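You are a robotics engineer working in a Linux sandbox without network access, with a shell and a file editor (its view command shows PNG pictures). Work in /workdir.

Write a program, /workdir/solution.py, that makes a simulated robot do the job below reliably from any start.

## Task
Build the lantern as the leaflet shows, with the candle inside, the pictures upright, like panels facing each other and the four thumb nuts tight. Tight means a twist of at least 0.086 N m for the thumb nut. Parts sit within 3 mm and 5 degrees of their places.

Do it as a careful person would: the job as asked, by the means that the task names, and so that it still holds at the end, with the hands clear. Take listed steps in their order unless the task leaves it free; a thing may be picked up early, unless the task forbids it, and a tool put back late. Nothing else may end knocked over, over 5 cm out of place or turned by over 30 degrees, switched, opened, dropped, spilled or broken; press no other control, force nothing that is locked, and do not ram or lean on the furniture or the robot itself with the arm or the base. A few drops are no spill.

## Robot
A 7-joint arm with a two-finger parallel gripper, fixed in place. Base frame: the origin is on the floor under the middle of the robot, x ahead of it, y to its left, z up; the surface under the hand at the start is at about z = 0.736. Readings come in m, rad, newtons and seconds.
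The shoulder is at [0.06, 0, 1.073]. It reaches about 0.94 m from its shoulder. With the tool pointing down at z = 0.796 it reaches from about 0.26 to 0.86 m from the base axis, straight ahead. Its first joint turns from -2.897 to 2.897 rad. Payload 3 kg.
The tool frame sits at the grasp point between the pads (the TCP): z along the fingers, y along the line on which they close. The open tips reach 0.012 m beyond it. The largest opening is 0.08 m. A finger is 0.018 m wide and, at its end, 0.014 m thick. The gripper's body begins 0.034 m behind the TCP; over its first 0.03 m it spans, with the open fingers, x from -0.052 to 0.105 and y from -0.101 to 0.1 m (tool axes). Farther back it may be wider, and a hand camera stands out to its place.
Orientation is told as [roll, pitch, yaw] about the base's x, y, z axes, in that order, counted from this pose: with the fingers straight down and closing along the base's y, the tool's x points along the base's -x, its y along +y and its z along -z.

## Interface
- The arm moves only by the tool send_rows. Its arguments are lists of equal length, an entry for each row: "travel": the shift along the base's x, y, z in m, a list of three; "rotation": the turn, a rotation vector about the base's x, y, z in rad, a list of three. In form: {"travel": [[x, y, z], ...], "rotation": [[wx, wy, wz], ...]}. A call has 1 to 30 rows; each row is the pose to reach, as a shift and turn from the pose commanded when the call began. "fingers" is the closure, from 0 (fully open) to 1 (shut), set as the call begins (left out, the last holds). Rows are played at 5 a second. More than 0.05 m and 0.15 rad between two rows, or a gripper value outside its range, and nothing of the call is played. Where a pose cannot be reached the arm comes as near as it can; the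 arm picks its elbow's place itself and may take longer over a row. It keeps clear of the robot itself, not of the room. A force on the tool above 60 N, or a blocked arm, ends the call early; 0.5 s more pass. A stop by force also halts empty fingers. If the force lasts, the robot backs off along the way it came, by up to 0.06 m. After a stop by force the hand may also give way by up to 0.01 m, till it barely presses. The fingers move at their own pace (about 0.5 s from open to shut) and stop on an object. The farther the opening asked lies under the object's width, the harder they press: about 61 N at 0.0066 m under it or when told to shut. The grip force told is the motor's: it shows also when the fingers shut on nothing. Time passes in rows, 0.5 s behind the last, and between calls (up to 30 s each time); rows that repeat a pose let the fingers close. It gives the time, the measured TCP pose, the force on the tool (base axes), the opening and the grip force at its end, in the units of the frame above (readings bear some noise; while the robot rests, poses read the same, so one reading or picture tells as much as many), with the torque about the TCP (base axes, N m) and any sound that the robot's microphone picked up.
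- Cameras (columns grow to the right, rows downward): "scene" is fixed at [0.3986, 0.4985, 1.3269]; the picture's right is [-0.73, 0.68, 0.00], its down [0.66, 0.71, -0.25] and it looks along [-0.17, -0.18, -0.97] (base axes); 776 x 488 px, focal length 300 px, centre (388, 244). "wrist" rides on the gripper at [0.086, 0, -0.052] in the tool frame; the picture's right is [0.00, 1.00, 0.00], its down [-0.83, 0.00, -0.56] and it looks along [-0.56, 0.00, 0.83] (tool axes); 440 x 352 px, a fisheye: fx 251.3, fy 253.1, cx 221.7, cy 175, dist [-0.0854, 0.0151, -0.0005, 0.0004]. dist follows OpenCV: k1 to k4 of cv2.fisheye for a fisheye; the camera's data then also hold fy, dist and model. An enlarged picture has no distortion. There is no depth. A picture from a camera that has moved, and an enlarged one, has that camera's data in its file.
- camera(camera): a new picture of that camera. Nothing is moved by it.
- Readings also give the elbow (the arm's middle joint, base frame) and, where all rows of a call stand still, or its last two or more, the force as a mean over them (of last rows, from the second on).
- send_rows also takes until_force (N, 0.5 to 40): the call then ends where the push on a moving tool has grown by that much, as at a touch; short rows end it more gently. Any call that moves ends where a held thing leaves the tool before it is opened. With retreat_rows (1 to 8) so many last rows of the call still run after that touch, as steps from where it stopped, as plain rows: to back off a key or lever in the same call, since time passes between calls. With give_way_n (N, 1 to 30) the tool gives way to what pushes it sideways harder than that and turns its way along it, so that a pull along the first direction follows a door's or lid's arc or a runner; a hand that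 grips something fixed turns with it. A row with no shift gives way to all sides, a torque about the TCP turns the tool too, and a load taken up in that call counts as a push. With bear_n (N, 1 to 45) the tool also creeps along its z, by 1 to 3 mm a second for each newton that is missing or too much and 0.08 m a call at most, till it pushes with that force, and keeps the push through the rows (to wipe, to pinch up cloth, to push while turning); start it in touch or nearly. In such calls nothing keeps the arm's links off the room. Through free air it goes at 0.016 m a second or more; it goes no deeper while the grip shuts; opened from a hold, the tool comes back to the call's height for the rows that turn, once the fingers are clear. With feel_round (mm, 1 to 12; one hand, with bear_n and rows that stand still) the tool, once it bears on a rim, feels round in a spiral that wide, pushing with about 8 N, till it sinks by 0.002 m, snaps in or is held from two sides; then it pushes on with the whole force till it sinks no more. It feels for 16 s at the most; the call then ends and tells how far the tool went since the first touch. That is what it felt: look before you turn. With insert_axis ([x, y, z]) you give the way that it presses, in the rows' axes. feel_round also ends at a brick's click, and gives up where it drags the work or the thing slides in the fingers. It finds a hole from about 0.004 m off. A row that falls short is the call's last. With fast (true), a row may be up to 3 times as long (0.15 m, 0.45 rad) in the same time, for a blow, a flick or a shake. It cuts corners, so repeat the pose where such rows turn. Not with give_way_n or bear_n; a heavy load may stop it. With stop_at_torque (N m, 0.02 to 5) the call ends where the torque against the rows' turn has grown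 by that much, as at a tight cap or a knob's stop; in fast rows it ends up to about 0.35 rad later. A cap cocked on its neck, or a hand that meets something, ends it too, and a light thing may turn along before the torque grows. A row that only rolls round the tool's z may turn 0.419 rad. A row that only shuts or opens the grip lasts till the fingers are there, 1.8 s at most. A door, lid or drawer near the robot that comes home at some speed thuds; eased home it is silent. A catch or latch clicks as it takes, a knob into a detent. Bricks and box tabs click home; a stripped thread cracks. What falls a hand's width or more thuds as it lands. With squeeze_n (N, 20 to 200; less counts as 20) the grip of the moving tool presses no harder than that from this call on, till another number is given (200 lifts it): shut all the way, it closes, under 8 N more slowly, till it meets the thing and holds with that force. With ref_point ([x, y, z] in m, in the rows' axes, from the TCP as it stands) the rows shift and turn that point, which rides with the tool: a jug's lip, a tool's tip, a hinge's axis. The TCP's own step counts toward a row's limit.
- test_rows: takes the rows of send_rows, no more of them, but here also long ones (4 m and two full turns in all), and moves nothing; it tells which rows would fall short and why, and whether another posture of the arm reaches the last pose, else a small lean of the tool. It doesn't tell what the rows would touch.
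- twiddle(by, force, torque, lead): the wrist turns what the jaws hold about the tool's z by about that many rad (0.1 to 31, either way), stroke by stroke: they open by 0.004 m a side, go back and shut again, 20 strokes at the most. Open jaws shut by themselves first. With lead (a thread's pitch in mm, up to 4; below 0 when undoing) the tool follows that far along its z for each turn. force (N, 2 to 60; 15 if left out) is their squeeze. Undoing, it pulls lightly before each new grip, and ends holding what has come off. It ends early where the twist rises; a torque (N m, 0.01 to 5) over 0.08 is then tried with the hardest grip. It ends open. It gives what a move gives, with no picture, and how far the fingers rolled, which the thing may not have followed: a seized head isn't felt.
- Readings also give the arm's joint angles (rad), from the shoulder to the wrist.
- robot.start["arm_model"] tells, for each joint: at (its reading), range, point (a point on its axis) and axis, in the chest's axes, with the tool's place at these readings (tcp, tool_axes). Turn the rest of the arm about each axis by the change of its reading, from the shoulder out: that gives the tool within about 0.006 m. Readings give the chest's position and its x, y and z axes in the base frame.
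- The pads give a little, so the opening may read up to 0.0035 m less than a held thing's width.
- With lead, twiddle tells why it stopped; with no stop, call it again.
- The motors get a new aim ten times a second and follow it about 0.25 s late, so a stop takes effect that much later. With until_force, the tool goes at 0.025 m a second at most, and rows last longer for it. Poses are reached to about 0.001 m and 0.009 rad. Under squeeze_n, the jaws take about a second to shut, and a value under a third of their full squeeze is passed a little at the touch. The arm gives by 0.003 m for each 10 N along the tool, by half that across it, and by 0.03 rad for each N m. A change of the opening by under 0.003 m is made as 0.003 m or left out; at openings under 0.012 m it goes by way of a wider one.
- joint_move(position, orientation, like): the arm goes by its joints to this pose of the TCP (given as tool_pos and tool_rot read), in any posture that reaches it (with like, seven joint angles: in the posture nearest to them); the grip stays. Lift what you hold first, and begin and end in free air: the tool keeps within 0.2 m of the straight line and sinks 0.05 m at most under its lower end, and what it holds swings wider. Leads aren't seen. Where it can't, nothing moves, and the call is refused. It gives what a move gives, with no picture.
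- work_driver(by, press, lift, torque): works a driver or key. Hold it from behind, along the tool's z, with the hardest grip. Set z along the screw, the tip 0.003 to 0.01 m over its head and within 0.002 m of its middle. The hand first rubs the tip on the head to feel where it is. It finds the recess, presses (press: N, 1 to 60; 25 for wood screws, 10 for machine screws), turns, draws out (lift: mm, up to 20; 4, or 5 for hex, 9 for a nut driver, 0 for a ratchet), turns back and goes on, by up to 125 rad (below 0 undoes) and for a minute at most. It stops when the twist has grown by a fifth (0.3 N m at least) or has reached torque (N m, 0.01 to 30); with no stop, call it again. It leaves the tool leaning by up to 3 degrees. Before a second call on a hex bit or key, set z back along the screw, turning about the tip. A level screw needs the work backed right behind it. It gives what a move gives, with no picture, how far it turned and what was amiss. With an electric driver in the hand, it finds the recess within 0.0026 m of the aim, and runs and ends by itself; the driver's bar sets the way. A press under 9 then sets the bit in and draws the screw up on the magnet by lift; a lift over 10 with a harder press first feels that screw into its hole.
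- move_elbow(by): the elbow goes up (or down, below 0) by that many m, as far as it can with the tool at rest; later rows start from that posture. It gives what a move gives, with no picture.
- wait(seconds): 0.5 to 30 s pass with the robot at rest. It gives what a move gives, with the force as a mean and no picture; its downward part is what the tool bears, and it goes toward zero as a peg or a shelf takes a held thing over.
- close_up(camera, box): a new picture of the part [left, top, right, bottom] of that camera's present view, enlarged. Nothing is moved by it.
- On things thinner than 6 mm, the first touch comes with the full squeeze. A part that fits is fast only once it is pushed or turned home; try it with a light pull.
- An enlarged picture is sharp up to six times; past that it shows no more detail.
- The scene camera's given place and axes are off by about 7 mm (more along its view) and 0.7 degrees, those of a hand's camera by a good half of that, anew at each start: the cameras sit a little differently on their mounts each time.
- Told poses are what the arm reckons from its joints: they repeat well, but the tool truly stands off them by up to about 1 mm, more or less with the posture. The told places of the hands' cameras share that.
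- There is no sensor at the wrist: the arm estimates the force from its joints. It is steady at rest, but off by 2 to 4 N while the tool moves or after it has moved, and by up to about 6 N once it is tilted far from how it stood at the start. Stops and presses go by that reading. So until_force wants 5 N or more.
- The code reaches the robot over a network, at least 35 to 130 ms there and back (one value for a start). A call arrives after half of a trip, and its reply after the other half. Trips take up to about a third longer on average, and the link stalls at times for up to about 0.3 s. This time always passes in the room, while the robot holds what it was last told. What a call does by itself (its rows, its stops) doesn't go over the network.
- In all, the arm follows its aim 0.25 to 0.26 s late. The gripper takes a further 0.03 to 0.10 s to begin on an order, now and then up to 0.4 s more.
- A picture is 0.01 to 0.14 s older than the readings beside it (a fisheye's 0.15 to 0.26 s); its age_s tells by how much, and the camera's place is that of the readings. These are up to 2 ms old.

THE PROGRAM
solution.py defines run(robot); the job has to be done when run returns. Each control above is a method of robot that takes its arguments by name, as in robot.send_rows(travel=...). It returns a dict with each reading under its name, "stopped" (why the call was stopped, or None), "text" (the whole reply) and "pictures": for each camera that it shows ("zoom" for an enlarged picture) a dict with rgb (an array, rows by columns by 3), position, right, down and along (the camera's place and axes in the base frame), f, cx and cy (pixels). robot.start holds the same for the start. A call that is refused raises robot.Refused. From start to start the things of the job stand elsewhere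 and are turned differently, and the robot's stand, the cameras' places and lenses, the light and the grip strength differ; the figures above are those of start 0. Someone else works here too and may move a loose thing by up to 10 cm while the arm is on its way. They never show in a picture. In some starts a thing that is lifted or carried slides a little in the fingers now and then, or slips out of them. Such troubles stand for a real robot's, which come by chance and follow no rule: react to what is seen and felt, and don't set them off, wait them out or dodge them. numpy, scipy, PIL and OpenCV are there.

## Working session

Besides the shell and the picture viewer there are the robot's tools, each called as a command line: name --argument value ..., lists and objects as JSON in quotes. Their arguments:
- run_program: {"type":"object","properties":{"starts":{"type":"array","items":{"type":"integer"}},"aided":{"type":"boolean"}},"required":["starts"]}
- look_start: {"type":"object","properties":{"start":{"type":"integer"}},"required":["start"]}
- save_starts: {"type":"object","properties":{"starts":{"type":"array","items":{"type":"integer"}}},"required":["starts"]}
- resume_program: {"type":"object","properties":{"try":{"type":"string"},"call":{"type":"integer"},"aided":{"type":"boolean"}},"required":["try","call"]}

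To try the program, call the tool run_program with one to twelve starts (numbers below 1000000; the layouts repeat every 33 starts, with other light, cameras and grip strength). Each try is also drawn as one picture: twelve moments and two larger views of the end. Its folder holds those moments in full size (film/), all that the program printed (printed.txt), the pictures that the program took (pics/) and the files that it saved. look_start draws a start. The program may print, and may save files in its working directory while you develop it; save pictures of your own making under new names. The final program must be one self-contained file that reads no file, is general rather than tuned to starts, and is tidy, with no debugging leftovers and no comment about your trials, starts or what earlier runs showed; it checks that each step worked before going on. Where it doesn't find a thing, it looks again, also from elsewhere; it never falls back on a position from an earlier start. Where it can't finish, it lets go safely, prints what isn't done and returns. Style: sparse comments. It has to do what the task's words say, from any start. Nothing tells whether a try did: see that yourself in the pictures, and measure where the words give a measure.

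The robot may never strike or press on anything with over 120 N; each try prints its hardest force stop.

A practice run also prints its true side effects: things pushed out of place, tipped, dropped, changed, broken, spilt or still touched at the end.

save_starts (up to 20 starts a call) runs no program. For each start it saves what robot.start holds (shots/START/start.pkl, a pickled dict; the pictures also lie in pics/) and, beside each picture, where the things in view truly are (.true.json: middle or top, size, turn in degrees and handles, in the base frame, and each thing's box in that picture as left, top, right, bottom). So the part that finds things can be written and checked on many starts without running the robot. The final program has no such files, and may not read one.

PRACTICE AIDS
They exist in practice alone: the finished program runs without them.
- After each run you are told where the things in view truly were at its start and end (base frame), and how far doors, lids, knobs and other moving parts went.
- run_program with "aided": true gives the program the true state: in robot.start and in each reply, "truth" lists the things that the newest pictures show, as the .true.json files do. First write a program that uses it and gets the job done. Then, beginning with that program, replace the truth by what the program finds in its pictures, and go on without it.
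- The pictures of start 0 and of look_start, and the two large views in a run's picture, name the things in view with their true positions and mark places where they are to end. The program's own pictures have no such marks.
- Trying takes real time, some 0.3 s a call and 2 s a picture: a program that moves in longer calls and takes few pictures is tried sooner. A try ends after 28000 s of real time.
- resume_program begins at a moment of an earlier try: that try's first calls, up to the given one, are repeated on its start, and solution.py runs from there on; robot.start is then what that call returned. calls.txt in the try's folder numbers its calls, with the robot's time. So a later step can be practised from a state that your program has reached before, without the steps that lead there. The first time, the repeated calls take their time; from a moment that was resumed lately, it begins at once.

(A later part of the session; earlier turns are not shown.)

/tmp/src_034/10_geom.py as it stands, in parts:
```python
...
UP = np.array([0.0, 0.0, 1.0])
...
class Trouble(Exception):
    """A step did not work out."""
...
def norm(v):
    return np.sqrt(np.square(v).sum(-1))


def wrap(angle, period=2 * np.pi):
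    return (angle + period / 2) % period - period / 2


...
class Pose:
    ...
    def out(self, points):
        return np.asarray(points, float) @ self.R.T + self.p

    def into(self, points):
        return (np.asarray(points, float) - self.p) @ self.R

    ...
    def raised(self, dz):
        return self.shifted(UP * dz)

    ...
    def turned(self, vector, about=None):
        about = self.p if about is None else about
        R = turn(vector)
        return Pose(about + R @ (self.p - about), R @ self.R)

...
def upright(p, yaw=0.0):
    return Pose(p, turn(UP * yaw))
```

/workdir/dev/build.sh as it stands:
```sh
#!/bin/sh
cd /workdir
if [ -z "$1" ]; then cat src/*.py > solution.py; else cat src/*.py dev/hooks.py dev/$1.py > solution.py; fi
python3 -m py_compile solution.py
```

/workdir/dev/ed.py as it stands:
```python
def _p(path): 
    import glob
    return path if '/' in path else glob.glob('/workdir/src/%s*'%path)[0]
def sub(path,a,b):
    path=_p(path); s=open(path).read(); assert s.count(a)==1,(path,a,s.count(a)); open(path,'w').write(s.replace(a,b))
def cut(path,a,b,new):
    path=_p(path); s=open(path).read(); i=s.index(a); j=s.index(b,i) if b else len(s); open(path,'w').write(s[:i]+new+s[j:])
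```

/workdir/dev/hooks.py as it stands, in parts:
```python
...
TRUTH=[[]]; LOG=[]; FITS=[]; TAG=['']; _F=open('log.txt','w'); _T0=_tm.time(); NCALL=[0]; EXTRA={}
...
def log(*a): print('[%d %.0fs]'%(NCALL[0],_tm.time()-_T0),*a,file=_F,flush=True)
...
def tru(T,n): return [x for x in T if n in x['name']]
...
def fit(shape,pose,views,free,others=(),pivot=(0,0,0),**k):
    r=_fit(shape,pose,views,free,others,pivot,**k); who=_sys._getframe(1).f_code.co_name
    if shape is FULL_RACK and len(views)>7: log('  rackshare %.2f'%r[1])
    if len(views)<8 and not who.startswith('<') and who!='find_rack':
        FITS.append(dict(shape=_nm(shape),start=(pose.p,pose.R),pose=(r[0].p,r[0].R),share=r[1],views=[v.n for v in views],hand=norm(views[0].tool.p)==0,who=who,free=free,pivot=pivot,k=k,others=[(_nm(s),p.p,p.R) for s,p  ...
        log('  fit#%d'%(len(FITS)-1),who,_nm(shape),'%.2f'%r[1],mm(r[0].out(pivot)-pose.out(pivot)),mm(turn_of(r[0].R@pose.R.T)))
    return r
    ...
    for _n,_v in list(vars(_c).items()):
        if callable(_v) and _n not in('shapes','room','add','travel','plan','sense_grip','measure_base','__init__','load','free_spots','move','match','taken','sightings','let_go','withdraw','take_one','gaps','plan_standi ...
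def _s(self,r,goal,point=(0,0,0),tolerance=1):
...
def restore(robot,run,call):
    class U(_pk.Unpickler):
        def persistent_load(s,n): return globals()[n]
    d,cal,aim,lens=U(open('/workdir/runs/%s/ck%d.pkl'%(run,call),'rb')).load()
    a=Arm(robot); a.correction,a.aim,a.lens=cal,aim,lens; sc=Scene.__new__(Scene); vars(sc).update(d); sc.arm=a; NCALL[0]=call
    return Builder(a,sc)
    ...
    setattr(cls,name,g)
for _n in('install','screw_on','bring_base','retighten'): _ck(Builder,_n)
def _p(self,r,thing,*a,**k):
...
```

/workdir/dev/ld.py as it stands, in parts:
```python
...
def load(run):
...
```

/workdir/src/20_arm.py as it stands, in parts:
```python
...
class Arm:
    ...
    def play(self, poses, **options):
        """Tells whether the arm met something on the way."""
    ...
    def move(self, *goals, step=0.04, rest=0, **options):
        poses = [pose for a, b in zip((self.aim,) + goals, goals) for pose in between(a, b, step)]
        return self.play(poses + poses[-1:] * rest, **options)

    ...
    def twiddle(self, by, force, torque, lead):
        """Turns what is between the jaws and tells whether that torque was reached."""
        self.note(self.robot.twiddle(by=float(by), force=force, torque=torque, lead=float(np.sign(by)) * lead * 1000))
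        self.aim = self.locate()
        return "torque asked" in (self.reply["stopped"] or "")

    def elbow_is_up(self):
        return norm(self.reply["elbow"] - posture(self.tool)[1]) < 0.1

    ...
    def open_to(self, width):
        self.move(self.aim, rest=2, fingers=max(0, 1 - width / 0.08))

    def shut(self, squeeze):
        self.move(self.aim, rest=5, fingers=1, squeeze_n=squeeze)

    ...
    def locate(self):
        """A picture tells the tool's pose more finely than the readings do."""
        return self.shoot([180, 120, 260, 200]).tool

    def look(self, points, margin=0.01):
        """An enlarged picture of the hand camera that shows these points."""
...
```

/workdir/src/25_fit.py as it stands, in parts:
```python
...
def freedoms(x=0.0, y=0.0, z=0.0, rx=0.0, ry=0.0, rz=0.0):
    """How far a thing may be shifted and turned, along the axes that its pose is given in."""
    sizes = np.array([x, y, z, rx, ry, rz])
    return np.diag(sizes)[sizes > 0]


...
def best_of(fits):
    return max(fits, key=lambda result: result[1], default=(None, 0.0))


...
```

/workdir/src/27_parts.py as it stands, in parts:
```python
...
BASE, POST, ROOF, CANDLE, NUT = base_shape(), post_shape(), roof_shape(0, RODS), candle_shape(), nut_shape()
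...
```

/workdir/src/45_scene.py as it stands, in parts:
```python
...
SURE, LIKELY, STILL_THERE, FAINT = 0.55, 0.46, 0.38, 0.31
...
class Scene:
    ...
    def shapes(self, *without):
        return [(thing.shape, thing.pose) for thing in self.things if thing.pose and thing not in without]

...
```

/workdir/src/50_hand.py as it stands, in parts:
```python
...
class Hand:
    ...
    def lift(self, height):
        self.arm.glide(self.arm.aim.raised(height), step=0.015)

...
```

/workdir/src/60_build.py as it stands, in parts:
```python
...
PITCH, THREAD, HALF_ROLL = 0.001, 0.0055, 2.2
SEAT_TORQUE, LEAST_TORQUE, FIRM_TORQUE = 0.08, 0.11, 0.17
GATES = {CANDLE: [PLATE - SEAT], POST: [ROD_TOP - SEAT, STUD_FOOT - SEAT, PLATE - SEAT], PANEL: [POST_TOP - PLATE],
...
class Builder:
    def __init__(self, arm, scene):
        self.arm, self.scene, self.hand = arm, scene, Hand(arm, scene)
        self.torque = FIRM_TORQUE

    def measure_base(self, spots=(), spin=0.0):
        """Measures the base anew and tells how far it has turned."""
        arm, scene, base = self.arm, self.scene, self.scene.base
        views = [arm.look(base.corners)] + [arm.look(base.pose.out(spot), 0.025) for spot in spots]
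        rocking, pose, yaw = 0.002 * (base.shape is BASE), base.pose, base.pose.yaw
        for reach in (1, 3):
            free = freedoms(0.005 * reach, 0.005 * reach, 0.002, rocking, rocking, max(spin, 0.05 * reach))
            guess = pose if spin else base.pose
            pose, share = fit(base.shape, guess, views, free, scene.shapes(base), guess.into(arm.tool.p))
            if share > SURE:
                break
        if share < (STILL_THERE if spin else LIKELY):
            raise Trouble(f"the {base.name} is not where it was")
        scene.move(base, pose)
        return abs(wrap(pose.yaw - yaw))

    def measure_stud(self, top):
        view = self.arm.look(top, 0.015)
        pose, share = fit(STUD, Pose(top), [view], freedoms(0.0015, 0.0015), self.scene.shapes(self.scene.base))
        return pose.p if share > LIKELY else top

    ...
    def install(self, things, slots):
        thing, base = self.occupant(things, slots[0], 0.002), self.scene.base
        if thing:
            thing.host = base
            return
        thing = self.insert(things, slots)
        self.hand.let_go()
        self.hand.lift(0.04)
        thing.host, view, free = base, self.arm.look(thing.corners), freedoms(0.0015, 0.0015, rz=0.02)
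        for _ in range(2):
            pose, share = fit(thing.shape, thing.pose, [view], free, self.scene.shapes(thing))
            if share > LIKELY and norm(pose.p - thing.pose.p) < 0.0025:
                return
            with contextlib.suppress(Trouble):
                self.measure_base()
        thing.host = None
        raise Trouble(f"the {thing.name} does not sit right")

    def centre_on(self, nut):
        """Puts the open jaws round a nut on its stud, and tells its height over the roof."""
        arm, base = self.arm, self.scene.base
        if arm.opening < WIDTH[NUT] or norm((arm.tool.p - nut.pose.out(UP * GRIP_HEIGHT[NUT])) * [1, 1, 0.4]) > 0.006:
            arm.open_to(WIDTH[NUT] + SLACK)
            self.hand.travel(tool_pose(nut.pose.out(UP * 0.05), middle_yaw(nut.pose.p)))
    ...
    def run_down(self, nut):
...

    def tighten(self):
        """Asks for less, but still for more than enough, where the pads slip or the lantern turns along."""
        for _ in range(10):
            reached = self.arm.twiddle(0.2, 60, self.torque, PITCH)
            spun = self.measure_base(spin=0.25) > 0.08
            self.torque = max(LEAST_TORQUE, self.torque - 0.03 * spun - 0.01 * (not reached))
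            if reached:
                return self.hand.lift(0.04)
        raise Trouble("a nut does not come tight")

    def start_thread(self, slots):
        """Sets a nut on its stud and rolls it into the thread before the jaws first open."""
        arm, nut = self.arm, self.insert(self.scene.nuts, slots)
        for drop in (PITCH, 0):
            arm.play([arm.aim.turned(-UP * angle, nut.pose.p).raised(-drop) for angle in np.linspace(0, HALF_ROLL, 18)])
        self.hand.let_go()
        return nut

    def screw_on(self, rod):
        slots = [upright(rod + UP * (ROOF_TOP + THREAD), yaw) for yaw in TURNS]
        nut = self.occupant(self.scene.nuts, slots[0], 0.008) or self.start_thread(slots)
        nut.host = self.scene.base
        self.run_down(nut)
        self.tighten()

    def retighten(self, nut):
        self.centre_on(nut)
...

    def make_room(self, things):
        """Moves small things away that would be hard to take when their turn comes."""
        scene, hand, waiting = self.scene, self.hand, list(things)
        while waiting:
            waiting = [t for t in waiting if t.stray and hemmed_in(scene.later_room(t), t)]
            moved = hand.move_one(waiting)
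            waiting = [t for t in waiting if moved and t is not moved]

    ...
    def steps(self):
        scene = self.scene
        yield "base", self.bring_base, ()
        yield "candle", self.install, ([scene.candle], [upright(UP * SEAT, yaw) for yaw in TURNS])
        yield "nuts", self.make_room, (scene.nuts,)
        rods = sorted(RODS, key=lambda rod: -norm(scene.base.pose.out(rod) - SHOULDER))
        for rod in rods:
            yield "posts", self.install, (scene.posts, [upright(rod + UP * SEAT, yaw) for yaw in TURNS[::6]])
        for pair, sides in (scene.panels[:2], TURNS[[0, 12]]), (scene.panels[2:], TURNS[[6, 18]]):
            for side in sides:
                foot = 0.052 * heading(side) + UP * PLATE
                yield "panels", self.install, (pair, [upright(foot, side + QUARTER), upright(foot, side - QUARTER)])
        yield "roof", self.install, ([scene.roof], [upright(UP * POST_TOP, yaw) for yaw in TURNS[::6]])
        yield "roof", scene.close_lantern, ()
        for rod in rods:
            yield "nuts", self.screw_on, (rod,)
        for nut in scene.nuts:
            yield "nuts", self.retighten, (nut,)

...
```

```bash
cd /workdir && cat > dev/t32.py <<'E'
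import pickle,sys,numpy as np
D=pickle.load(open('runs/%s/log.pkl'%sys.argv[1],'rb'))['D']
for i in sorted({d[0] for d in D}):
    E=[d for d in D if d[0]==i]; print('nut',i,'a0',E[0][8],'force',E[1][7])
    for c in sorted({d[1] for d in E}):
        F=[d for d in E if d[1]==c]
        print(' cyc',c,' '.join('%s:%d/%.0f(%.2f)'%(d[2][0],d[3],d[5],d[6]) for d in F if d[2]!='roll'),'| nut/tool',' '.join('%d/%.0f'%(d[3],d[5]) for d in F[18:38:2]),'roof',F[0][4],F[-1][4])
    R=np.array([(d[3],d[6]) for d in E if d[2]=='roll'])
    print('  ',' '.join('%d:%.3f(%d)'%(a,R[m,1].mean(),m.sum()) for a in range(-30,20,3) for m in [(R[:,0]>=a-1)&(R[:,0]<=a+1)] if m.any()),'sd',R[R[:,0]<-15,1].std())
E
python3 dev/t32.py 043_start1045
```

```text
nut 1 a0 30.0 force 27.1
 cyc 0 s:0/0(0.04) b:-28/-28(0.19) w:-6/8(0.12) w:-6/8(0.18) w:-6/8(0.06) o:-6/8(0.13) w:-6/8(0.14) | nut/tool -11/-11 -9/-9 -7/-7 -6/-5 -6/-3 -6/-1 -6/1 -6/3 -6/5 -6/7 roof -128.0 -128.0
 cyc 1 s:-6/8(0.17) b:-28/-14(0.21) w:1/22(0.13) w:1/22(0.07) w:1/22(0.15) o:1/22(0.08) w:1/22(0.08) | nut/tool -11/3 -9/5 -8/7 -6/9 -5/11 -3/13 -2/15 0/17 1/19 1/21 roof -128.0 -128.0
 cyc 2 s:1/22(0.12) b:-23/-7(0.11) w:2/29(0.04) w:2/29(0.13) w:2/29(0.02) o:2/29(-0.02) w:2/29(-0.03) | nut/tool -7/10 -5/12 -3/14 -1/16 1/18 1/20 1/22 1/24 1/26 2/27 roof -128.0 -128.0
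 cyc 3 s:2/29(-0.06) b:-17/-1(0.12) w:2/35(0.21) w:2/35(0.19) w:2/35(0.08) o:2/35(0.09) w:2/35(0.09) | nut/tool -1/16 0/18 0/20 0/22 1/24 1/26 2/28 2/30 2/32 2/34 roof -128.0 -128.0
   -27:0.165(4) -24:0.114(7) -21:0.137(9) -18:0.168(9) -15:0.143(13) -12:0.138(12) -9:0.095(13) -6:0.128(26) -3:0.095(10) 0:0.210(29) 3:0.254(12) sd 0.05269879153982362
nut 2 a0 354.0 force 26.1
 cyc 0 s:0/-0(-0.06) b:-27/-28(0.14) w:3/8(0.03) w:3/8(0.03) w:3/8(0.05) o:3/8(0.11) w:3/8(0.11) | nut/tool -11/-11 -9/-9 -7/-7 -5/-5 -3/-3 -1/-1 1/1 3/3 3/5 3/7 roof -128.0 -128.0
 cyc 1 s:3/8(0.06) b:-28/-23(0.16) w:1/13(0.02) w:1/13(0.01) w:1/13(0.07) o:1/13(0.11) w:1/13(0.11) | nut/tool -12/-6 -10/-4 -8/-2 -6/0 -4/2 -2/4 0/6 1/8 1/10 1/12 roof -128.0 -128.0
 cyc 2 s:1/13(0.11) b:-28/-16(0.13) w:0/20(0.18) w:0/20(0.19) w:0/20(0.20) o:0/20(0.19) w:0/20(0.18) | nut/tool -12/1 -10/3 -8/5 -6/7 -4/9 -2/11 -2/13 -2/15 -1/17 -1/19 roof -128.0 -128.0
 cyc 3 s:0/20(0.23) b:-28/-8(0.12) w:4/28(0.13) w:4/28(0.28) w:4/28(0.07) o:4/28(0.13) w:4/28(0.15) | nut/tool -12/9 -10/11 -8/13 -6/15 -4/17 -2/19 0/21 1/23 2/25 3/27 roof -128.0 -128.0
   -27:0.086(7) -24:0.050(14) -21:0.075(12) -18:0.065(13) -15:0.002(13) -12:0.070(12) -9:0.044(12) -6:0.053(12) -3:0.082(17) 0:0.209(20) 3:0.215(12) sd 0.04937206621888566
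```

```bash
cd /workdir && cat > dev/t33.py <<'E'
import pickle,sys,re,glob,numpy as np
for r in sys.argv[1:]:
  for d in sorted(glob.glob(f'runs/{r}_start*')):
    L=pickle.load(open(d+'/log.pkl','rb')); o={}
    for c,t in L.get('texts',[]):
        f=float(re.search(r'finger_force: (.*)',t).group(1)); w=float(re.search(r'grip_width: (.*)',t).group(1))
        if f>8: o.setdefault(round(w*1e3),[]).append(f)
    print(d[5:],' '.join('%d:%.0f(%d)'%(w,np.median(f),len(f)) for w,f in sorted(o.items())))
E
timeout 400 python3 dev/t33.py 042 035 043 041; python3 - <<'E'
import pickle
D=pickle.load(open('/workdir/runs/043_start1045/log.pkl','rb'))['D']
for i in (1,2):
  for c in range(4): print(i,c,' '.join('%d'%round(100*d[6]) for d in D if d[0]==i and d[1]==c and d[2]=='roll'))
E
```

```text
042_start1045 3:27(30) 16:27(12) 17:27(75) 20:27(52) 23:27(8) 24:27(7) 38:27(6)
042_start1056 3:47(36) 6:46(1) 7:47(4) 17:47(78) 20:47(33) 23:47(13) 37:37(7)
042_start1059 3:63(27) 6:63(5) 16:63(46) 17:63(27) 20:63(44) 22:63(4) 23:63(21) 37:38(15)
042_start1062 3:56(27) 6:56(6) 16:56(25) 17:56(50) 20:56(43) 23:56(12) 38:37(13)
042_start1065 0:23(2) 3:30(34) 6:30(1) 9:30(1) 12:30(3) 13:30(1) 16:30(15) 17:30(74) 20:30(33) 23:30(9) 24:30(6) 38:30(14)
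042_start1068 3:54(37) 6:54(6) 16:54(26) 17:54(57) 20:54(37) 23:54(19) 38:32(13)
042_start1071 0:48(1) 2:63(1) 3:63(31) 6:63(5) 16:63(36) 17:63(29) 20:63(52) 21:62(12) 23:63(6) 24:63(5) 38:38(5)
042_start1074 0:24(1) 3:30(24) 17:30(62) 20:30(44) 23:30(8) 25:30(6) 38:30(11)
042_start1077 0:18(4) 3:23(26) 7:23(1) 10:23(1) 12:23(3) 14:23(1) 16:23(6) 17:23(85) 20:23(47) 22:23(6) 23:23(6) 24:23(11) 38:23(6)
042_start1080 3:55(32) 6:55(6) 16:55(33) 17:55(41) 20:55(40) 23:55(14) 38:33(14)
042_start1083 3:41(40) 16:41(26) 17:41(54) 20:41(44) 23:41(20) 37:41(10)
035_start1000 3:55(23) 6:55(6) 16:55(23) 17:55(51) 20:55(33) 23:55(14) 24:55(4) 25:55(2) 38:33(6)
035_start1003 3:66(27) 6:66(5) 16:66(45) 17:66(30) 20:66(44) 23:66(16) 24:66(6) 37:39(8) 38:40(4)
035_start1006 3:26(30) 6:26(1) 8:27(1) 9:26(3) 10:26(3) 12:26(1) 15:26(3) 16:26(9) 17:26(74) 20:26(44) 23:26(7) 24:26(5) 38:26(8)
035_start1009 0:18(2) 3:23(21) 17:23(35) 20:23(38) 22:23(6) 23:23(9) 24:23(4) 25:23(2) 38:23(8)
035_start1012 
035_start1015 3:65(32) 6:65(6) 16:65(28) 17:65(35) 20:65(41) 22:65(7) 23:65(25) 38:39(8)
035_start1018 3:36(33) 17:36(71) 20:36(48) 23:36(13) 25:36(6) 37:36(13)
035_start1021 3:23(31) 6:23(4) 7:23(2) 9:23(11) 10:23(10) 11:23(9) 14:23(3) 15:23(1) 17:23(75) 20:23(39) 22:23(5) 23:23(9) 24:23(7) 25:23(7) 38:23(7)
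035_start1024 2:48(1) 3:48(27) 16:48(26) 17:48(37) 20:48(61) 23:48(13) 24:48(6) 37:38(12) 38:38(6)
035_start1027 3:37(29) 6:37(1) 9:36(1) 10:37(4) 17:37(68) 20:37(50) 23:37(12) 24:37(6) 37:37(9)
035_start1030 3:41(29) 16:41(12) 17:41(55) 20:41(37) 23:41(14) 37:41(8)
043_start1045 16:27(90) 17:27(238)
041_start1018 16:36(25) 17:36(25)
1 0 11 20 13 20 14 16 22 20 21 16 20 19 13 21 16 12 19 25 15 18 17 23 27 21 15 14 8 12 17 15 19 20 14 13 17 17
1 1 18 17 6 8 2 12 16 12 10 18 15 21 24 17 21 17 18 14 5 10 4 20 7 20 19 21 23 13 22 28 35 30 30 29 34 24
1 2 17 15 3 7 13 16 22 12 7 11 19 15 11 14 17 5 6 -5 11 12 10 1 17 20 16 20 25 26 11 17 23 29 38 27 14 19
1 3 8 16 9 8 8 5 5 0 0 -3 -14 -4 3 -13 -1 7 5 22 20 10 10 16 13 17 12 18 15 9 22 11 36 34 39 34 31 29
2 0 12 3 9 9 7 9 17 7 13 15 12 11 8 3 8 11 21 11 10 7 6 15 5 8 5 5 15 12 3 13 14 14 22 19 20 24
2 1 8 7 -1 5 -3 2 6 6 3 -6 2 -2 -2 -16 -16 -13 -1 -1 -3 -8 -6 4 7 15 11 5 16 15 27 29 25 24 19 12 24 20
2 2 13 13 10 10 5 5 7 10 9 6 4 10 2 5 6 6 15 13 2 4 -1 -1 5 2 -7 -3 8 11 10 13 12 17 24 29 28 28
2 3 6 1 -2 9 4 6 7 4 11 10 7 -2 4 -2 2 5 9 11 16 9 12 2 1 2 6 11 11 18 19 24 23 22 26 19 31 34
```

```bash
cd /workdir && grep -l crack runs/*/log.txt
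cat > dev/e10.py <<'E'
def main(robot):
    import os,glob,re
    S=int(os.getcwd().split('start')[-1]); run=('035' if S<1040 else '042')+'_start%d'%S
    call=max(int(re.search(r'ck(\d+)',p).group(1)) for p in glob.glob(f'/workdir/runs/{run}/ck*'))
    b=restore(robot,run,call); sc=b.scene; arm=b.arm; D=EXTRA['D']=[]; A={}
    def rel():
        T=TRUTH[0]; n=min(tru(T,'nut'),key=lambda x:norm(arm.tool.p-x['centre'])); ro=tru(T,'roof')[0]
        return (ro['yaw']-n['yaw']), ro['yaw']
    for cyc in range(3):
      for i,nut in enumerate(sc.nuts):
        b.centre_on(nut); a0=A.setdefault(i,rel()[0]); y0=arm.tool.yaw
        def show(tag):
            a,y=rel(); D.append((i,cyc,tag,(a-a0+180)%360-180,y,-np.degrees(wrap(arm.tool.yaw-y0)),arm.reply['ft_torque'][2],arm.reply['finger_force'],a0%360))
        def step(): arm.play([arm.aim.turned(-UP*np.radians(1))])
        arm.play([arm.aim.turned(UP*np.radians(a)) for a in np.linspace(0,28,8)])
        for k in range(8): step(); show('free')
        arm.shut(200); arm.locate(); show('shut')
        for k in range(12):
            step()
            if k%2: arm.locate()
            show('roll')
        arm.open_to(.028); arm.locate(); show('open')
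        for k in range(8): step(); show('free')
        b.measure_base(spin=.3); b.hand.lift(.04)
E
cat > dev/t32.py <<'E'
import pickle,sys,numpy as np
D=pickle.load(open('runs/%s/log.pkl'%sys.argv[1],'rb'))['D']; R=[]
for i in sorted({d[0] for d in D}):
    for c in sorted({d[1] for d in D}):
        F=[d for d in D if d[1]==c and d[0]==i]
        if not F: continue
        r=[d for d in F if d[2]=='roll']; R.append(np.mean([d[6] for d in r[6:]])-np.mean([d[6] for d in F if d[2]=='free'][2:]))
        print('nut',i,'cyc',c,'start %d shut %d |'%(F[0][3],F[8][3]),' '.join('%d'%d[3] for d in r[1::2]),'| open %d'%F[-1][3],'spin',F[-1][4]-F[0][4],'rise %.2f'%R[-1])
print(np.mean(R),np.std(R)/len(R)**.5)
E
dev/build.sh e10
```

```text
(no output)
```

resume_program --try "042_start1080" --call 817 --aided true

```text
start 1080: the program ran to its end; ended at 2266 s after 552 calls; force stops 0; side effects: none; picture: runs/044_start1080/film.png
truly, at the start (base frame, m): lantern base middle [0.632, 0.457, 0.827], turned 166.0 degrees; battery candle middle [0.663, 0.328, 0.779], turned 62.0 degrees; lantern roof middle [0.409, 0.375, 0.768], turned -13.0 degrees; grooved post middle [0.354, 0.503, 0.816], turned -9.0 degrees; red lantern panel middle [0.456, 0.486, 0.814], turned -9.0 degrees; grooved post middle [0.361, 0.548, 0.816], turned -9.0 degrees; cream lantern panel middle [0.463, 0.53, 0.814], turned -9.0 degrees; grooved post middle [0.368, 0.592, 0.816], turned -9.0 degrees; red lantern panel middle [0.469, 0.575, 0.814], turned -9.0 degrees; grooved post middle [0.375, 0.636, 0.816], turned -9.0 degrees; cream lantern panel middle [0.476, 0.619, 0.814], turned -9.0 degrees; thumb nut middle [0.625, 0.6, 0.755], turned 44.0 degrees;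 thumb nut middle [0.537, 0.325, 0.755], turned 6.0 degrees; thumb nut middle [0.68, 0.256, 0.755], turned -168.0 degrees; thumb nut middle [0.603, 0.311, 0.755], turned -117.0 degrees
truly, at the end (base frame, m): lantern base middle [0.638, 0.388, 0.827], turned -56.0 degrees; lantern roof middle [0.638, 0.389, 0.913], turned 124.0 degrees; grooved post middle [0.566, 0.402, 0.828], turned -146.0 degrees; grooved post middle [0.625, 0.316, 0.828], turned -148.0 degrees; cream lantern panel middle [0.667, 0.345, 0.83], turned -145.0 degrees; grooved post middle [0.652, 0.461, 0.828], turned -146.0 degrees; red lantern panel middle [0.595, 0.359, 0.83], turned -55.0 degrees; grooved post middle [0.71, 0.375, 0.828], turned -145.0 degrees; cream lantern panel middle [0.608, 0.431, 0.83], turned -146.0 degrees; thumb nut middle [0.651, 0.461, 0.911], turned 35.0 degrees; thumb nut middle [0.71, 0.375, 0.911], turned -102.0 degrees; thumb nut middle [0.624, 0.316, 0.911], turned -35.0 degrees; thumb nut middle [0.566, 0.402, 0.911], turned 57.0 degrees; tea towel middle [0.943, 0.407, 0.765], its own corners [[0.952, 0.496, 0.749], [1.036, 0.447, 0.747], [1.003, 0.458, 0.78], [0.868, 0.346, 0.747]], 25% lying open; parts rack middle [0.432, 0.561, 0.762], turned -9.0 degrees
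```

```bash
cd /workdir && python3 dev/t32.py 044_start1080
```

```text
nut 0 cyc 0 start 0 shut 0 | 1 1 1 2 2 2 | open 2 spin -10.0 rise 0.09
nut 0 cyc 1 start 2 shut 2 | 3 2 3 3 3 3 | open 3 spin -10.0 rise 0.08
nut 0 cyc 2 start 3 shut 3 | 3 4 4 3 4 4 | open 4 spin -9.0 rise 0.10
nut 1 cyc 0 start 0 shut 0 | 2 3 3 3 4 4 | open 4 spin -8.0 rise 0.16
nut 1 cyc 1 start 4 shut 3 | 4 4 4 4 5 5 | open 5 spin -9.0 rise 0.12
nut 1 cyc 2 start 5 shut 5 | 5 5 5 5 5 5 | open 5 spin -9.0 rise 0.09
nut 2 cyc 0 start 0 shut 0 | 1 2 4 4 4 4 | open 4 spin -5.0 rise 0.19
nut 2 cyc 1 start 4 shut 4 | 5 4 4 5 5 4 | open 4 spin 350.0 rise 0.13
nut 2 cyc 2 start 5 shut 5 | 5 5 5 5 5 6 | open 6 spin -10.0 rise 0.17
nut 3 cyc 0 start 0 shut 0 | 0 2 2 3 3 3 | open 3 spin -8.0 rise 0.18
nut 3 cyc 1 start 3 shut 3 | 3 4 4 4 4 4 | open 4 spin -11.0 rise 0.18
nut 3 cyc 2 start 4 shut 4 | 4 4 5 5 5 5 | open 5 spin -11.0 rise 0.19
0.13940476190476192 0.011697047017051921
```

```bash
cd /workdir
cat > dev/e10.py <<'E'
def main(robot):
    import os,glob,re
    S=int(os.getcwd().split('start')[-1]); run=('035' if S<1040 else '042')+'_start%d'%S
    call=max(int(re.search(r'ck(\d+)',p).group(1)) for p in glob.glob(f'/workdir/runs/{run}/ck*'))
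    b=restore(robot,run,call); sc=b.scene; arm=b.arm; A={}
    def rel():
        T=TRUTH[0]; n=min(tru(T,'nut'),key=lambda x:norm(arm.tool.p-x['centre'])); ro=tru(T,'roof')[0]
        return (ro['yaw']-n['yaw']), ro['yaw']
    for i,nut in enumerate(sc.nuts):
      for press,angle,n in (0,.2,8),(0,.2,1),(0,.4,1),(.3,.2,1),(.3,.4,1):
        b.centre_on(nut); a0=A.setdefault(i,rel()[0]); y0=rel()[1]; out=[]
        def show(tag):
            arm.locate(); a,y=rel(); out.append('%s %d/%d'%(tag,(a-a0+180)%360-180,(y-y0+180)%360-180))
        arm.shut(200); show('shut'); d=round(press*arm.reply['finger_force']*.0003,3); z0=arm.tool.p[2]
        arm.play([arm.aim.raised(-d)]*2); f=arm.reply['contact_force'][2]; t0=arm.reply['ft_torque'][2]
        arm.play([arm.aim.turned(-UP*angle*(k+1)/n) for k in range(n)]+[arm.aim.turned(-UP*angle)]*2); show('twist'); out.append('F %.0f>%.0f dT %.2f dz %.1f'%(f,arm.reply['contact_force'][2],arm.reply['ft_torque'][2]-t0,1e3*(arm.tool.p[2]-z0)))
        arm.play([arm.aim.raised(d)]*2)
        arm.play([arm.aim.turned(UP*.01*(k+1)) for k in range(20)]); show('rev')
        arm.open_to(.028); b.measure_base(spin=.3)
        log('X',i,press,angle,n,*out)
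      b.hand.lift(.04)
E
dev/build.sh e10
```

```text
(no output)
```

resume_program --try "042_start1080" --call 817 --aided true

```text
start 1080: the program ran to its end; ended at 2129 s after 282 calls; force stops 0; side effects: none; picture: runs/045_start1080/film.png
truly, at the start (base frame, m): lantern base middle [0.632, 0.457, 0.827], turned 166.0 degrees; battery candle middle [0.663, 0.328, 0.779], turned 62.0 degrees; lantern roof middle [0.409, 0.375, 0.768], turned -13.0 degrees; grooved post middle [0.354, 0.503, 0.816], turned -9.0 degrees; red lantern panel middle [0.456, 0.486, 0.814], turned -9.0 degrees; grooved post middle [0.361, 0.548, 0.816], turned -9.0 degrees; cream lantern panel middle [0.463, 0.53, 0.814], turned -9.0 degrees; grooved post middle [0.368, 0.592, 0.816], turned -9.0 degrees; red lantern panel middle [0.469, 0.575, 0.814], turned -9.0 degrees; grooved post middle [0.375, 0.636, 0.816], turned -9.0 degrees; cream lantern panel middle [0.476, 0.619, 0.814], turned -9.0 degrees; thumb nut middle [0.625, 0.6, 0.755], turned 44.0 degrees; thumb nut middle [0.537, 0.325, 0.755], turned 6.0 degrees; thumb nut middle [0.68, 0.256, 0.755], turned -168.0 degrees; thumb nut middle [0.603, 0.311, 0.755], turned -117.0 degrees
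truly, at the end (base frame, m): lantern base middle [0.645, 0.385, 0.827], turned 7.0 degrees; lantern roof middle [0.645, 0.385, 0.913], turned -174.0 degrees; grooved post middle [0.599, 0.327, 0.828], turned -84.0 degrees; grooved post middle [0.587, 0.43, 0.828], turned -84.0 degrees; grooved post middle [0.69, 0.442, 0.828], turned -83.0 degrees; cream lantern panel middle [0.592, 0.38, 0.83], turned -83.0 degrees; thumb nut middle [0.587, 0.43, 0.911], turned 94.0 degrees; thumb nut middle [0.69, 0.442, 0.911], turned -46.0 degrees; thumb nut middle [0.703, 0.339, 0.911], turned 27.0 degrees; thumb nut middle [0.599, 0.327, 0.911], turned 112.0 degrees; tea towel middle [0.943, 0.407, 0.765], its own corners [[0.952, 0.496, 0.749], [1.036, 0.447, 0.747], [1.003, 0.458, 0.78], [0.868, 0.346, 0.747]], 25% lying open; parts rack middle [0.432, 0.561, 0.762], turned -9.0 degrees; leaflet middle [0.518, 0.783, 0.879], turned -6.0 degrees
```

```bash
cd /workdir; grep -E ' X |heard|Trace' runs/045_start1080/log.txt | sed 's/^.* X //'
```

```text
0 0 0.2 8 shut 0/0 twist 1/-10 F 1>2 dT 0.32 dz -0.0 rev -7/-7
0 0 0.2 1 shut -8/0 twist 2/-2 F 1>1 dT -0.02 dz -0.0 rev -5/3
0 0 0.4 1 shut -5/0 twist 8/-8 F 0>1 dT -0.18 dz -0.1 rev 7/2
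0 0.3 0.2 1 shut 7/0 twist 7/-11 F 6>8 dT 0.35 dz -0.0 rev 7/0
0 0.3 0.4 1 shut 7/0 twist 7/-20 F 8>8 dT -0.26 dz -0.2 rev 6/-9
1 0 0.2 8 shut 0/0 twist 2/-8 F 2>2 dT 0.07 dz 0.1 rev -9/-7
1 0 0.2 1 shut -9/0 twist 1/-1 F 1>1 dT -0.13 dz 0.0 rev -9/1
1 0 0.4 1 shut -9/0 twist 7/-5 F 0>2 dT 0.05 dz 0.2 rev 6/6
1 0.3 0.2 1 shut 6/0 twist 6/-9 F 8>9 dT 0.12 dz -0.0 rev 6/1
1 0.3 0.4 1 shut 5/0 twist 7/-19 F 9>10 dT 0.08 dz -0.2 rev 7/-8
2 0 0.2 8 shut 1/0 twist 6/-6 F 0>0 dT 0.10 dz 0.1 rev -5/-6
2 0 0.2 1 shut -5/0 twist 5/-1 F 1>1 dT 0.19 dz -0.1 rev -5/0
2 0 0.4 1 shut -5/0 twist 12/-6 F 0>-0 dT -0.13 dz -0.1 rev 12/3
2 0.3 0.2 1 shut 11/0 twist 12/-11 F 9>8 dT -0.05 dz -0.1 rev 12/-1
2 0.3 0.4 1 shut 12/0 twist 13/-22 F 10>8 dT 0.16 dz 0.1 rev 13/-12
3 0 0.2 8 shut 0/0 twist 4/-8 F 2>-0 dT 0.11 dz -0.1 rev -7/-8
3 0 0.2 1 shut -7/0 twist 3/-1 F 1>2 dT 0.19 dz 0.1 rev -6/1
3 0 0.4 1 shut -6/0 twist 11/-6 F 1>2 dT -0.04 dz -0.0 rev 11/4
3 0.3 0.2 1 shut 11/0 twist 11/-11 F 8>7 dT -0.20 dz -0.1 rev 11/-1
3 0.3 0.4 1 shut 11/0 twist 13/-21 F 7>8 dT 0.04 dz -0.0 rev 12/-11
```

```bash
cd /workdir
PYTHONPATH=dev python3 - <<'E'
from ed import *
sub('60','''        self.torque = FIRM_TORQUE
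''','')
sub('60','SEAT_TORQUE, LEAST_TORQUE, FIRM_TORQUE = 0.08, 0.11, 0.17','SEAT_TORQUE, TIGHT_TORQUE = 0.08, 0.1')
cut('60','    def measure_base','    def measure_stud','''    def measure_base(self, spots=(), spin=0.0):
        """Measures the base anew; it may have turned along with the tool by up to spin."""
        arm, scene, base = self.arm, self.scene, self.scene.base
        views = [arm.look(base.corners)] + [arm.look(base.pose.out(spot), 0.025) for spot in spots]
        guesses = [base.pose.turned(-UP * angle, arm.tool.p) for angle in np.arange(0, spin + 0.05, 0.1)]
        rocking, pivot = 0.002 * (base.shape is BASE), base.pose.into(arm.tool.p)
        for reach in (1, 3):
            free = freedoms(0.005 * reach, 0.005 * reach, 0.002, rocking, rocking, 0.05 * reach)
            pose, share = best_of(fit(base.shape, guess, views, free, scene.shapes(base), pivot) for guess in guesses)
            if share > SURE:
                break
        if share < (STILL_THERE if spin else LIKELY):
            raise Trouble(f"the {base.name} is not where it was")
        scene.move(base, pose)

''')
cut('60','    def tighten(self):','    def start_thread','')
cut('60','''        self.tighten()

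    def retighten''','    def make_room','''        self.hand.lift(0.04)

    def tighten(self, nut):
        """Proves the twist, then ends on a forward turn, as a stop by torque eases the nut a little."""
        self.centre_on(nut)
        for _ in range(12):
            reached = self.arm.twiddle(0.2, 60, TIGHT_TORQUE, PITCH)
            self.measure_base(spin=0.3)
            if reached:
                self.centre_on(nut)
                self.arm.wrench()
                self.measure_base(spin=0.4)
                return self.hand.lift(0.04)
        raise Trouble("a nut does not come tight")

''')
sub('60','self.retighten','self.tighten')
sub('20','''    def elbow_is_up''','''    def wrench(self):
        """A brisk clockwise turn under the hardest grip; its inertia and a light push hold the work against it."""
        opening = self.opening
        self.shut(200)
        push = round(self.reply["finger_force"] * 1e-4, 3)
        steps = [(0, 1), (0, 1), (0, 1), (0.38, 1), (0.41, 1), (0.425, 1), (0.435, 0.5), (0.445, 0)]
        if self.play([self.aim.turned(-UP * angle).raised(-push * share) for angle, share in steps]):
            raise Trouble("the last turn was cut short")
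        self.open_to(opening)

    def elbow_is_up''')
sub('dev/hooks.py',"'bring_base','retighten')","'bring_base','tighten')")
sub('dev/hooks.py',"'run_down','tighten',","'run_down',")
E
cat > dev/e10.py <<'E'
def main(robot):
    import os,glob,re
    S=int(os.getcwd().split('start')[-1]); run=('035' if S<1040 else '042')+'_start%d'%S
    call=max(int(re.search(r'ck(\d+)',p).group(1)) for p in glob.glob(f'/workdir/runs/{run}/ck*'))
    b=restore(robot,run,call); sc=b.scene; arm=b.arm; A={}
    def rel():
        T=TRUTH[0]; n=min(tru(T,'nut'),key=lambda x:norm(arm.tool.p-x['centre'])); ro=tru(T,'roof')[0]
        return (ro['yaw']-n['yaw']), ro['yaw']
    def show(tag):
        arm.locate(); a,y=rel(); out.append('%s %d/%d'%(tag,(a-a0+180)%360-180,(y-y0+180)%360-180))
    w=arm.wrench
    def wr(): show('twiddled'); out.append('q7 %.1f'%arm.reply['joint angles'][6]); w(); show('wrenched')
    arm.wrench=wr
    for cyc in range(2):
      for i,nut in enumerate(sc.nuts):
        b.centre_on(nut); a0=A.setdefault(i,rel()[0]); y0=rel()[1]; out=[]
        if cyc:
            arm.shut(200); arm.play([arm.aim.turned(UP*.41*k) for k in (1,2,3,3)]); show('undone'); arm.open_to(.028); b.hand.lift(.04)
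            ro=tru(TRUTH[0],'roof')[0]; p=sc.base.pose; sc.move(sc.base,upright([*ro['centre'][:2],p.p[2]],p.yaw+wrap(np.radians(ro['yaw']-y0))))
            b.run_down(nut); show('down')
        b.hand.lift(.04); b.tighten(nut); b.centre_on(nut)
        arm.shut(200); arm.play([arm.aim.turned(-UP*.015*(k+1)) for k in range(10)]); show('probe')
        arm.open_to(.028); b.measure_base(spin=.2)
        log('X',cyc,i,*out)
        b.hand.lift(.04)
E
dev/build.sh e10
```

```text
(no output)
```

resume_program --try "042_start1080" --call 817 --aided true

```text
start 1080: the program ran to its end; ended at 2419 s after 395 calls; force stops 0; side effects: none; picture: runs/046_start1080/film.png
truly, at the start (base frame, m): lantern base middle [0.632, 0.457, 0.827], turned 166.0 degrees; battery candle middle [0.663, 0.328, 0.779], turned 62.0 degrees; lantern roof middle [0.409, 0.375, 0.768], turned -13.0 degrees; grooved post middle [0.354, 0.503, 0.816], turned -9.0 degrees; red lantern panel middle [0.456, 0.486, 0.814], turned -9.0 degrees; grooved post middle [0.361, 0.548, 0.816], turned -9.0 degrees; cream lantern panel middle [0.463, 0.53, 0.814], turned -9.0 degrees; grooved post middle [0.368, 0.592, 0.816], turned -9.0 degrees; red lantern panel middle [0.469, 0.575, 0.814], turned -9.0 degrees; grooved post middle [0.375, 0.636, 0.816], turned -9.0 degrees; cream lantern panel middle [0.476, 0.619, 0.814], turned -9.0 degrees; thumb nut middle [0.625, 0.6, 0.755], turned 44.0 degrees; thumb nut middle [0.537, 0.325, 0.755], turned 6.0 degrees; thumb nut middle [0.68, 0.256, 0.755], turned -168.0 degrees; thumb nut middle [0.603, 0.311, 0.755], turned -117.0 degrees
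truly, at the end (base frame, m): lantern base middle [0.646, 0.344, 0.827], turned -63.0 degrees; lantern roof middle [0.646, 0.345, 0.913], turned 117.0 degrees; grooved post middle [0.576, 0.367, 0.828], turned -153.0 degrees; grooved post middle [0.624, 0.274, 0.828], turned -155.0 degrees; cream lantern panel middle [0.67, 0.298, 0.83], turned -152.0 degrees; grooved post middle [0.669, 0.414, 0.828], turned -153.0 degrees; red lantern panel middle [0.6, 0.321, 0.83], turned -62.0 degrees; grooved post middle [0.716, 0.322, 0.828], turned -152.0 degrees; cream lantern panel middle [0.622, 0.391, 0.83], turned -153.0 degrees; thumb nut middle [0.668, 0.415, 0.911], turned 21.0 degrees; thumb nut middle [0.716, 0.322, 0.911], turned -115.0 degrees; thumb nut middle [0.624, 0.274, 0.911], turned -47.0 degrees; thumb nut middle [0.576, 0.367, 0.911], turned 44.0 degrees; tea towel middle [0.943, 0.407, 0.765], its own corners [[0.952, 0.496, 0.749], [1.036, 0.447, 0.747], [1.003, 0.458, 0.78], [0.868, 0.346, 0.747]], 25% lying open; parts rack middle [0.432, 0.561, 0.762], turned -9.0 degrees
```

resume_program --try "042_start1045" --call 830 --aided true

```text
start 1045: the program ran to its end; ended at 2724 s after 348 calls; force stops 0; side effects: none; picture: runs/047_start1045/film.png
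truly, at the start (base frame, m): lantern base middle [0.285, 0.495, 0.826], turned -37.0 degrees; battery candle middle [0.29, 0.318, 0.778], turned -98.0 degrees; lantern roof middle [0.07, 0.498, 0.767], turned -122.0 degrees; grooved post middle [0.068, 0.638, 0.815], turned -30.0 degrees; red lantern panel middle [0.156, 0.586, 0.813], turned -30.0 degrees; grooved post middle [0.09, 0.677, 0.815], turned -30.0 degrees; cream lantern panel middle [0.179, 0.625, 0.813], turned -30.0 degrees; grooved post middle [0.112, 0.716, 0.815], turned -30.0 degrees; red lantern panel middle [0.201, 0.664, 0.813], turned -30.0 degrees; grooved post middle [0.134, 0.755, 0.815], turned -30.0 degrees; cream lantern panel middle [0.223, 0.703, 0.813], turned -30.0 degrees; thumb nut middle [0.149, 0.427, 0.754], turned 58.0 degrees; thumb nut middle [0.361, 0.609, 0.754], turned -23.0 degrees; thumb nut middle [0.162, 0.352, 0.754], turned 89.0 degrees; thumb nut middle [0.359, 0.383, 0.754], turned 130.0 degrees; small pitcher middle [-0.06, 0.617, 0.772], turned -34.0 degrees
truly, at the end (base frame, m): lantern base middle [0.286, 0.49, 0.826], turned -39.0 degrees; lantern roof middle [0.286, 0.49, 0.912], turned -129.0 degrees; grooved post middle [0.279, 0.563, 0.827], turned 52.0 degrees; red lantern panel middle [0.319, 0.53, 0.829], turned -39.0 degrees; grooved post middle [0.359, 0.498, 0.827], turned 51.0 degrees; grooved post middle [0.293, 0.417, 0.827], turned 53.0 degrees; cream lantern panel middle [0.326, 0.459, 0.829], turned 51.0 degrees; thumb nut middle [0.293, 0.417, 0.91], turned -163.0 degrees; thumb nut middle [0.213, 0.483, 0.91], turned -156.0 degrees; thumb nut middle [0.359, 0.498, 0.91], turned -136.0 degrees; thumb nut middle [0.279, 0.564,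 0.91], turned -149.0 degrees; leaflet middle [0.391, 0.772, 0.877], turned -36.0 degrees; parts rack middle [0.16, 0.663, 0.761], turned -30.0 degrees; tea towel middle [0.535, 0.285, 0.764], its own corners [[0.584, 0.36, 0.747], [0.636, 0.279, 0.746], [0.612, 0.303, 0.779], [0.442, 0.265, 0.746]], 25% lying open; tea strainer middle [-0.01, 0.686, 0.759], turned -34.0 degrees
EXC Trouble('a nut does not run down')
```

```bash
cd /workdir; for d in runs/046* runs/047*; do echo $d; grep -E ' X |heard|Trace|TROUBLE' $d/log.txt | sed 's/^.* X //'; grep measure_base $d/log.txt | awk '{print $6}' | paste -sd' '; grep -c "'by': 0.2" $d/log.txt; done
```

```text
runs/046_start1080
0 0 twiddled 0/-1 q7 -0.7 wrenched 5/-18 probe 5/-26
0 1 twiddled 3/-45 q7 0.1 wrenched 13/-61 probe 13/-68
0 2 twiddled 1/-1 q7 -0.7 wrenched 11/-16 probe 11/-22
0 3 twiddled 0/-11 q7 -0.5 wrenched 7/-27 probe 7/-34
1 0 undone -54/12 down -6/11 twiddled -3/11 q7 -0.7 wrenched 9/-1 probe 9/-9
1 1 undone 13/65 down 13/66 twiddled 12/65 q7 -0.7 wrenched 12/46 probe 12/38
1 2 undone -26/34 down 2/33 twiddled 2/31 q7 -0.7 wrenched 11/18 probe 12/10
1 3 undone -48/14 down -5/14 twiddled -2/14 q7 -0.7 wrenched 11/2 probe 11/-6

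13
runs/047_start1045
0 0 twiddled -5/0 q7 -0.6 wrenched -1/0 probe -1/0
0 1 twiddled -4/0 q7 -0.7 wrenched 4/0 probe 4/0
0 2 twiddled -1/0 q7 -0.3 wrenched 7/0 probe 7/0
0 3 twiddled 0/0 q7 -0.7 wrenched 0/0 probe 1/0
1 0 undone -71/1 down -4/1 twiddled -8/1 q7 -0.6 wrenched 0/1 probe 0/1
1 1 undone -43/-1 down -6/0 twiddled -1/0 q7 -0.5 wrenched 5/0 probe 4/-1
[1178 1161s] Traceback (most recent call last):

8
```

```bash
cd /workdir && grep -E "twiddle|GAP|rolled" runs/047_start1045/log.txt | tail -24 | sed -e 's/F \[.*//' | cut -c1-200; grep -h measure_base runs/046*/log.txt | awk '{print $6}' | paste -sd' '; grep -h "stop: [a-z]" runs/0[34]*/log.txt | grep twiddle | sed -e 's/.*stop: //; s/F \[.*//; s/[0-9.]\+/N/g' | sort | uniq -c
```

```text
[1141 725s]     GAP 4.1
[1142 779s]     twiddle {'by': 24.0, 'force': 25, 'torque': 0.08, 'lead': 1.0} stop: the twist at the wrist rose to the torque asked for 
[1142 779s]     KEY fingers rolled 6.702
[1146 781s]     GAP 3.0
[1147 836s]     twiddle {'by': -7.0, 'force': 30, 'torque': 0.3, 'lead': -1.0} stop:  
[1147 836s]     KEY fingers rolled -6.999
[1151 838s]     GAP 4.2
[1152 885s]     twiddle {'by': 24.0, 'force': 25, 'torque': 0.08, 'lead': 1.0} stop: the twist at the wrist rose to the torque asked for 
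[1152 885s]     KEY fingers rolled 6.702
[1156 887s]     GAP 2.8
[1157 943s]     twiddle {'by': -7.0, 'force': 30, 'torque': 0.3, 'lead': -1.0} stop:  
[1157 943s]     KEY fingers rolled -6.999
[1161 944s]     GAP 4.0
[1162 995s]     twiddle {'by': 24.0, 'force': 30, 'torque': 0.08, 'lead': 1.0} stop: the twist at the wrist rose to the torque asked for 
[1162 995s]     KEY fingers rolled 6.702
[1166 996s]     GAP 3.0
[1167 1046s]     twiddle {'by': -7.0, 'force': 30, 'torque': 0.3, 'lead': -1.0} stop:  
[1167 1046s]     KEY fingers rolled -6.999
[1171 1048s]     GAP 4.1
[1172 1100s]     twiddle {'by': 24.0, 'force': 30, 'torque': 0.08, 'lead': 1.0} stop: the twist at the wrist rose to the torque asked for 
[1172 1100s]     KEY fingers rolled 6.702
[1176 1102s]     GAP 2.9
[1177 1161s]     twiddle {'by': -7.0, 'force': 30, 'torque': 0.3, 'lead': -1.0} stop:  
[1177 1161s]     KEY fingers rolled -6.999

      1 the grip shut on nothing 
      2 the jaws are shut, and hold nothing 
    515 the twist at the wrist rose to the torque asked for 
```

```bash
cd /workdir && grep -E "measure_base|GAP" runs/047_start1045/log.txt | sed -e 's/^\[[0-9]* [0-9]*s\] *//; s/measure_base LANTERN//' | paste -sd' ' | cut -c1-2500; echo;  grep -E "GAP" runs/046_start1080/log.txt | awk '{print $4}' | paste -sd' '
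```

```text
GAP 0.5 GAP -0.0 GAP 0.3 GAP 0.6 GAP 0.3 GAP 0.1 GAP 1.0 GAP 2.6 GAP 3.1 GAP 3.1 GAP -0.0 GAP 0.5 GAP 0.1 GAP -0.1 GAP -0.1 GAP 0.3 GAP 0.6 GAP 0.5 GAP 0.5 GAP 0.2 GAP 0.2 GAP 0.1 GAP 0.4 GAP 0.6 GAP 0.3 GAP 0.6 GAP 2.4 GAP 2.6 GAP 3.3 GAP 2.8 GAP 2.8 GAP 4.4 GAP 3.2 GAP 4.3 GAP 2.7 GAP 4.1 GAP 3.0 GAP 4.2 GAP 2.8 GAP 4.0 GAP 3.0 GAP 4.1 GAP 2.9

0.5 0.5 -0.3 0.0 -0.3 -0.4 0.4 0.6 0.8 1.0 0.3 0.7 0.4 0.4 -0.3 -0.1 0.3 0.1 -0.1 0.2 0.3 0.4 0.6 0.4 -0.0 0.4 0.1 0.1 0.0 0.8 0.4 0.5 0.2 0.2 0.1 0.7 0.4 0.8 -0.2 0.2
```

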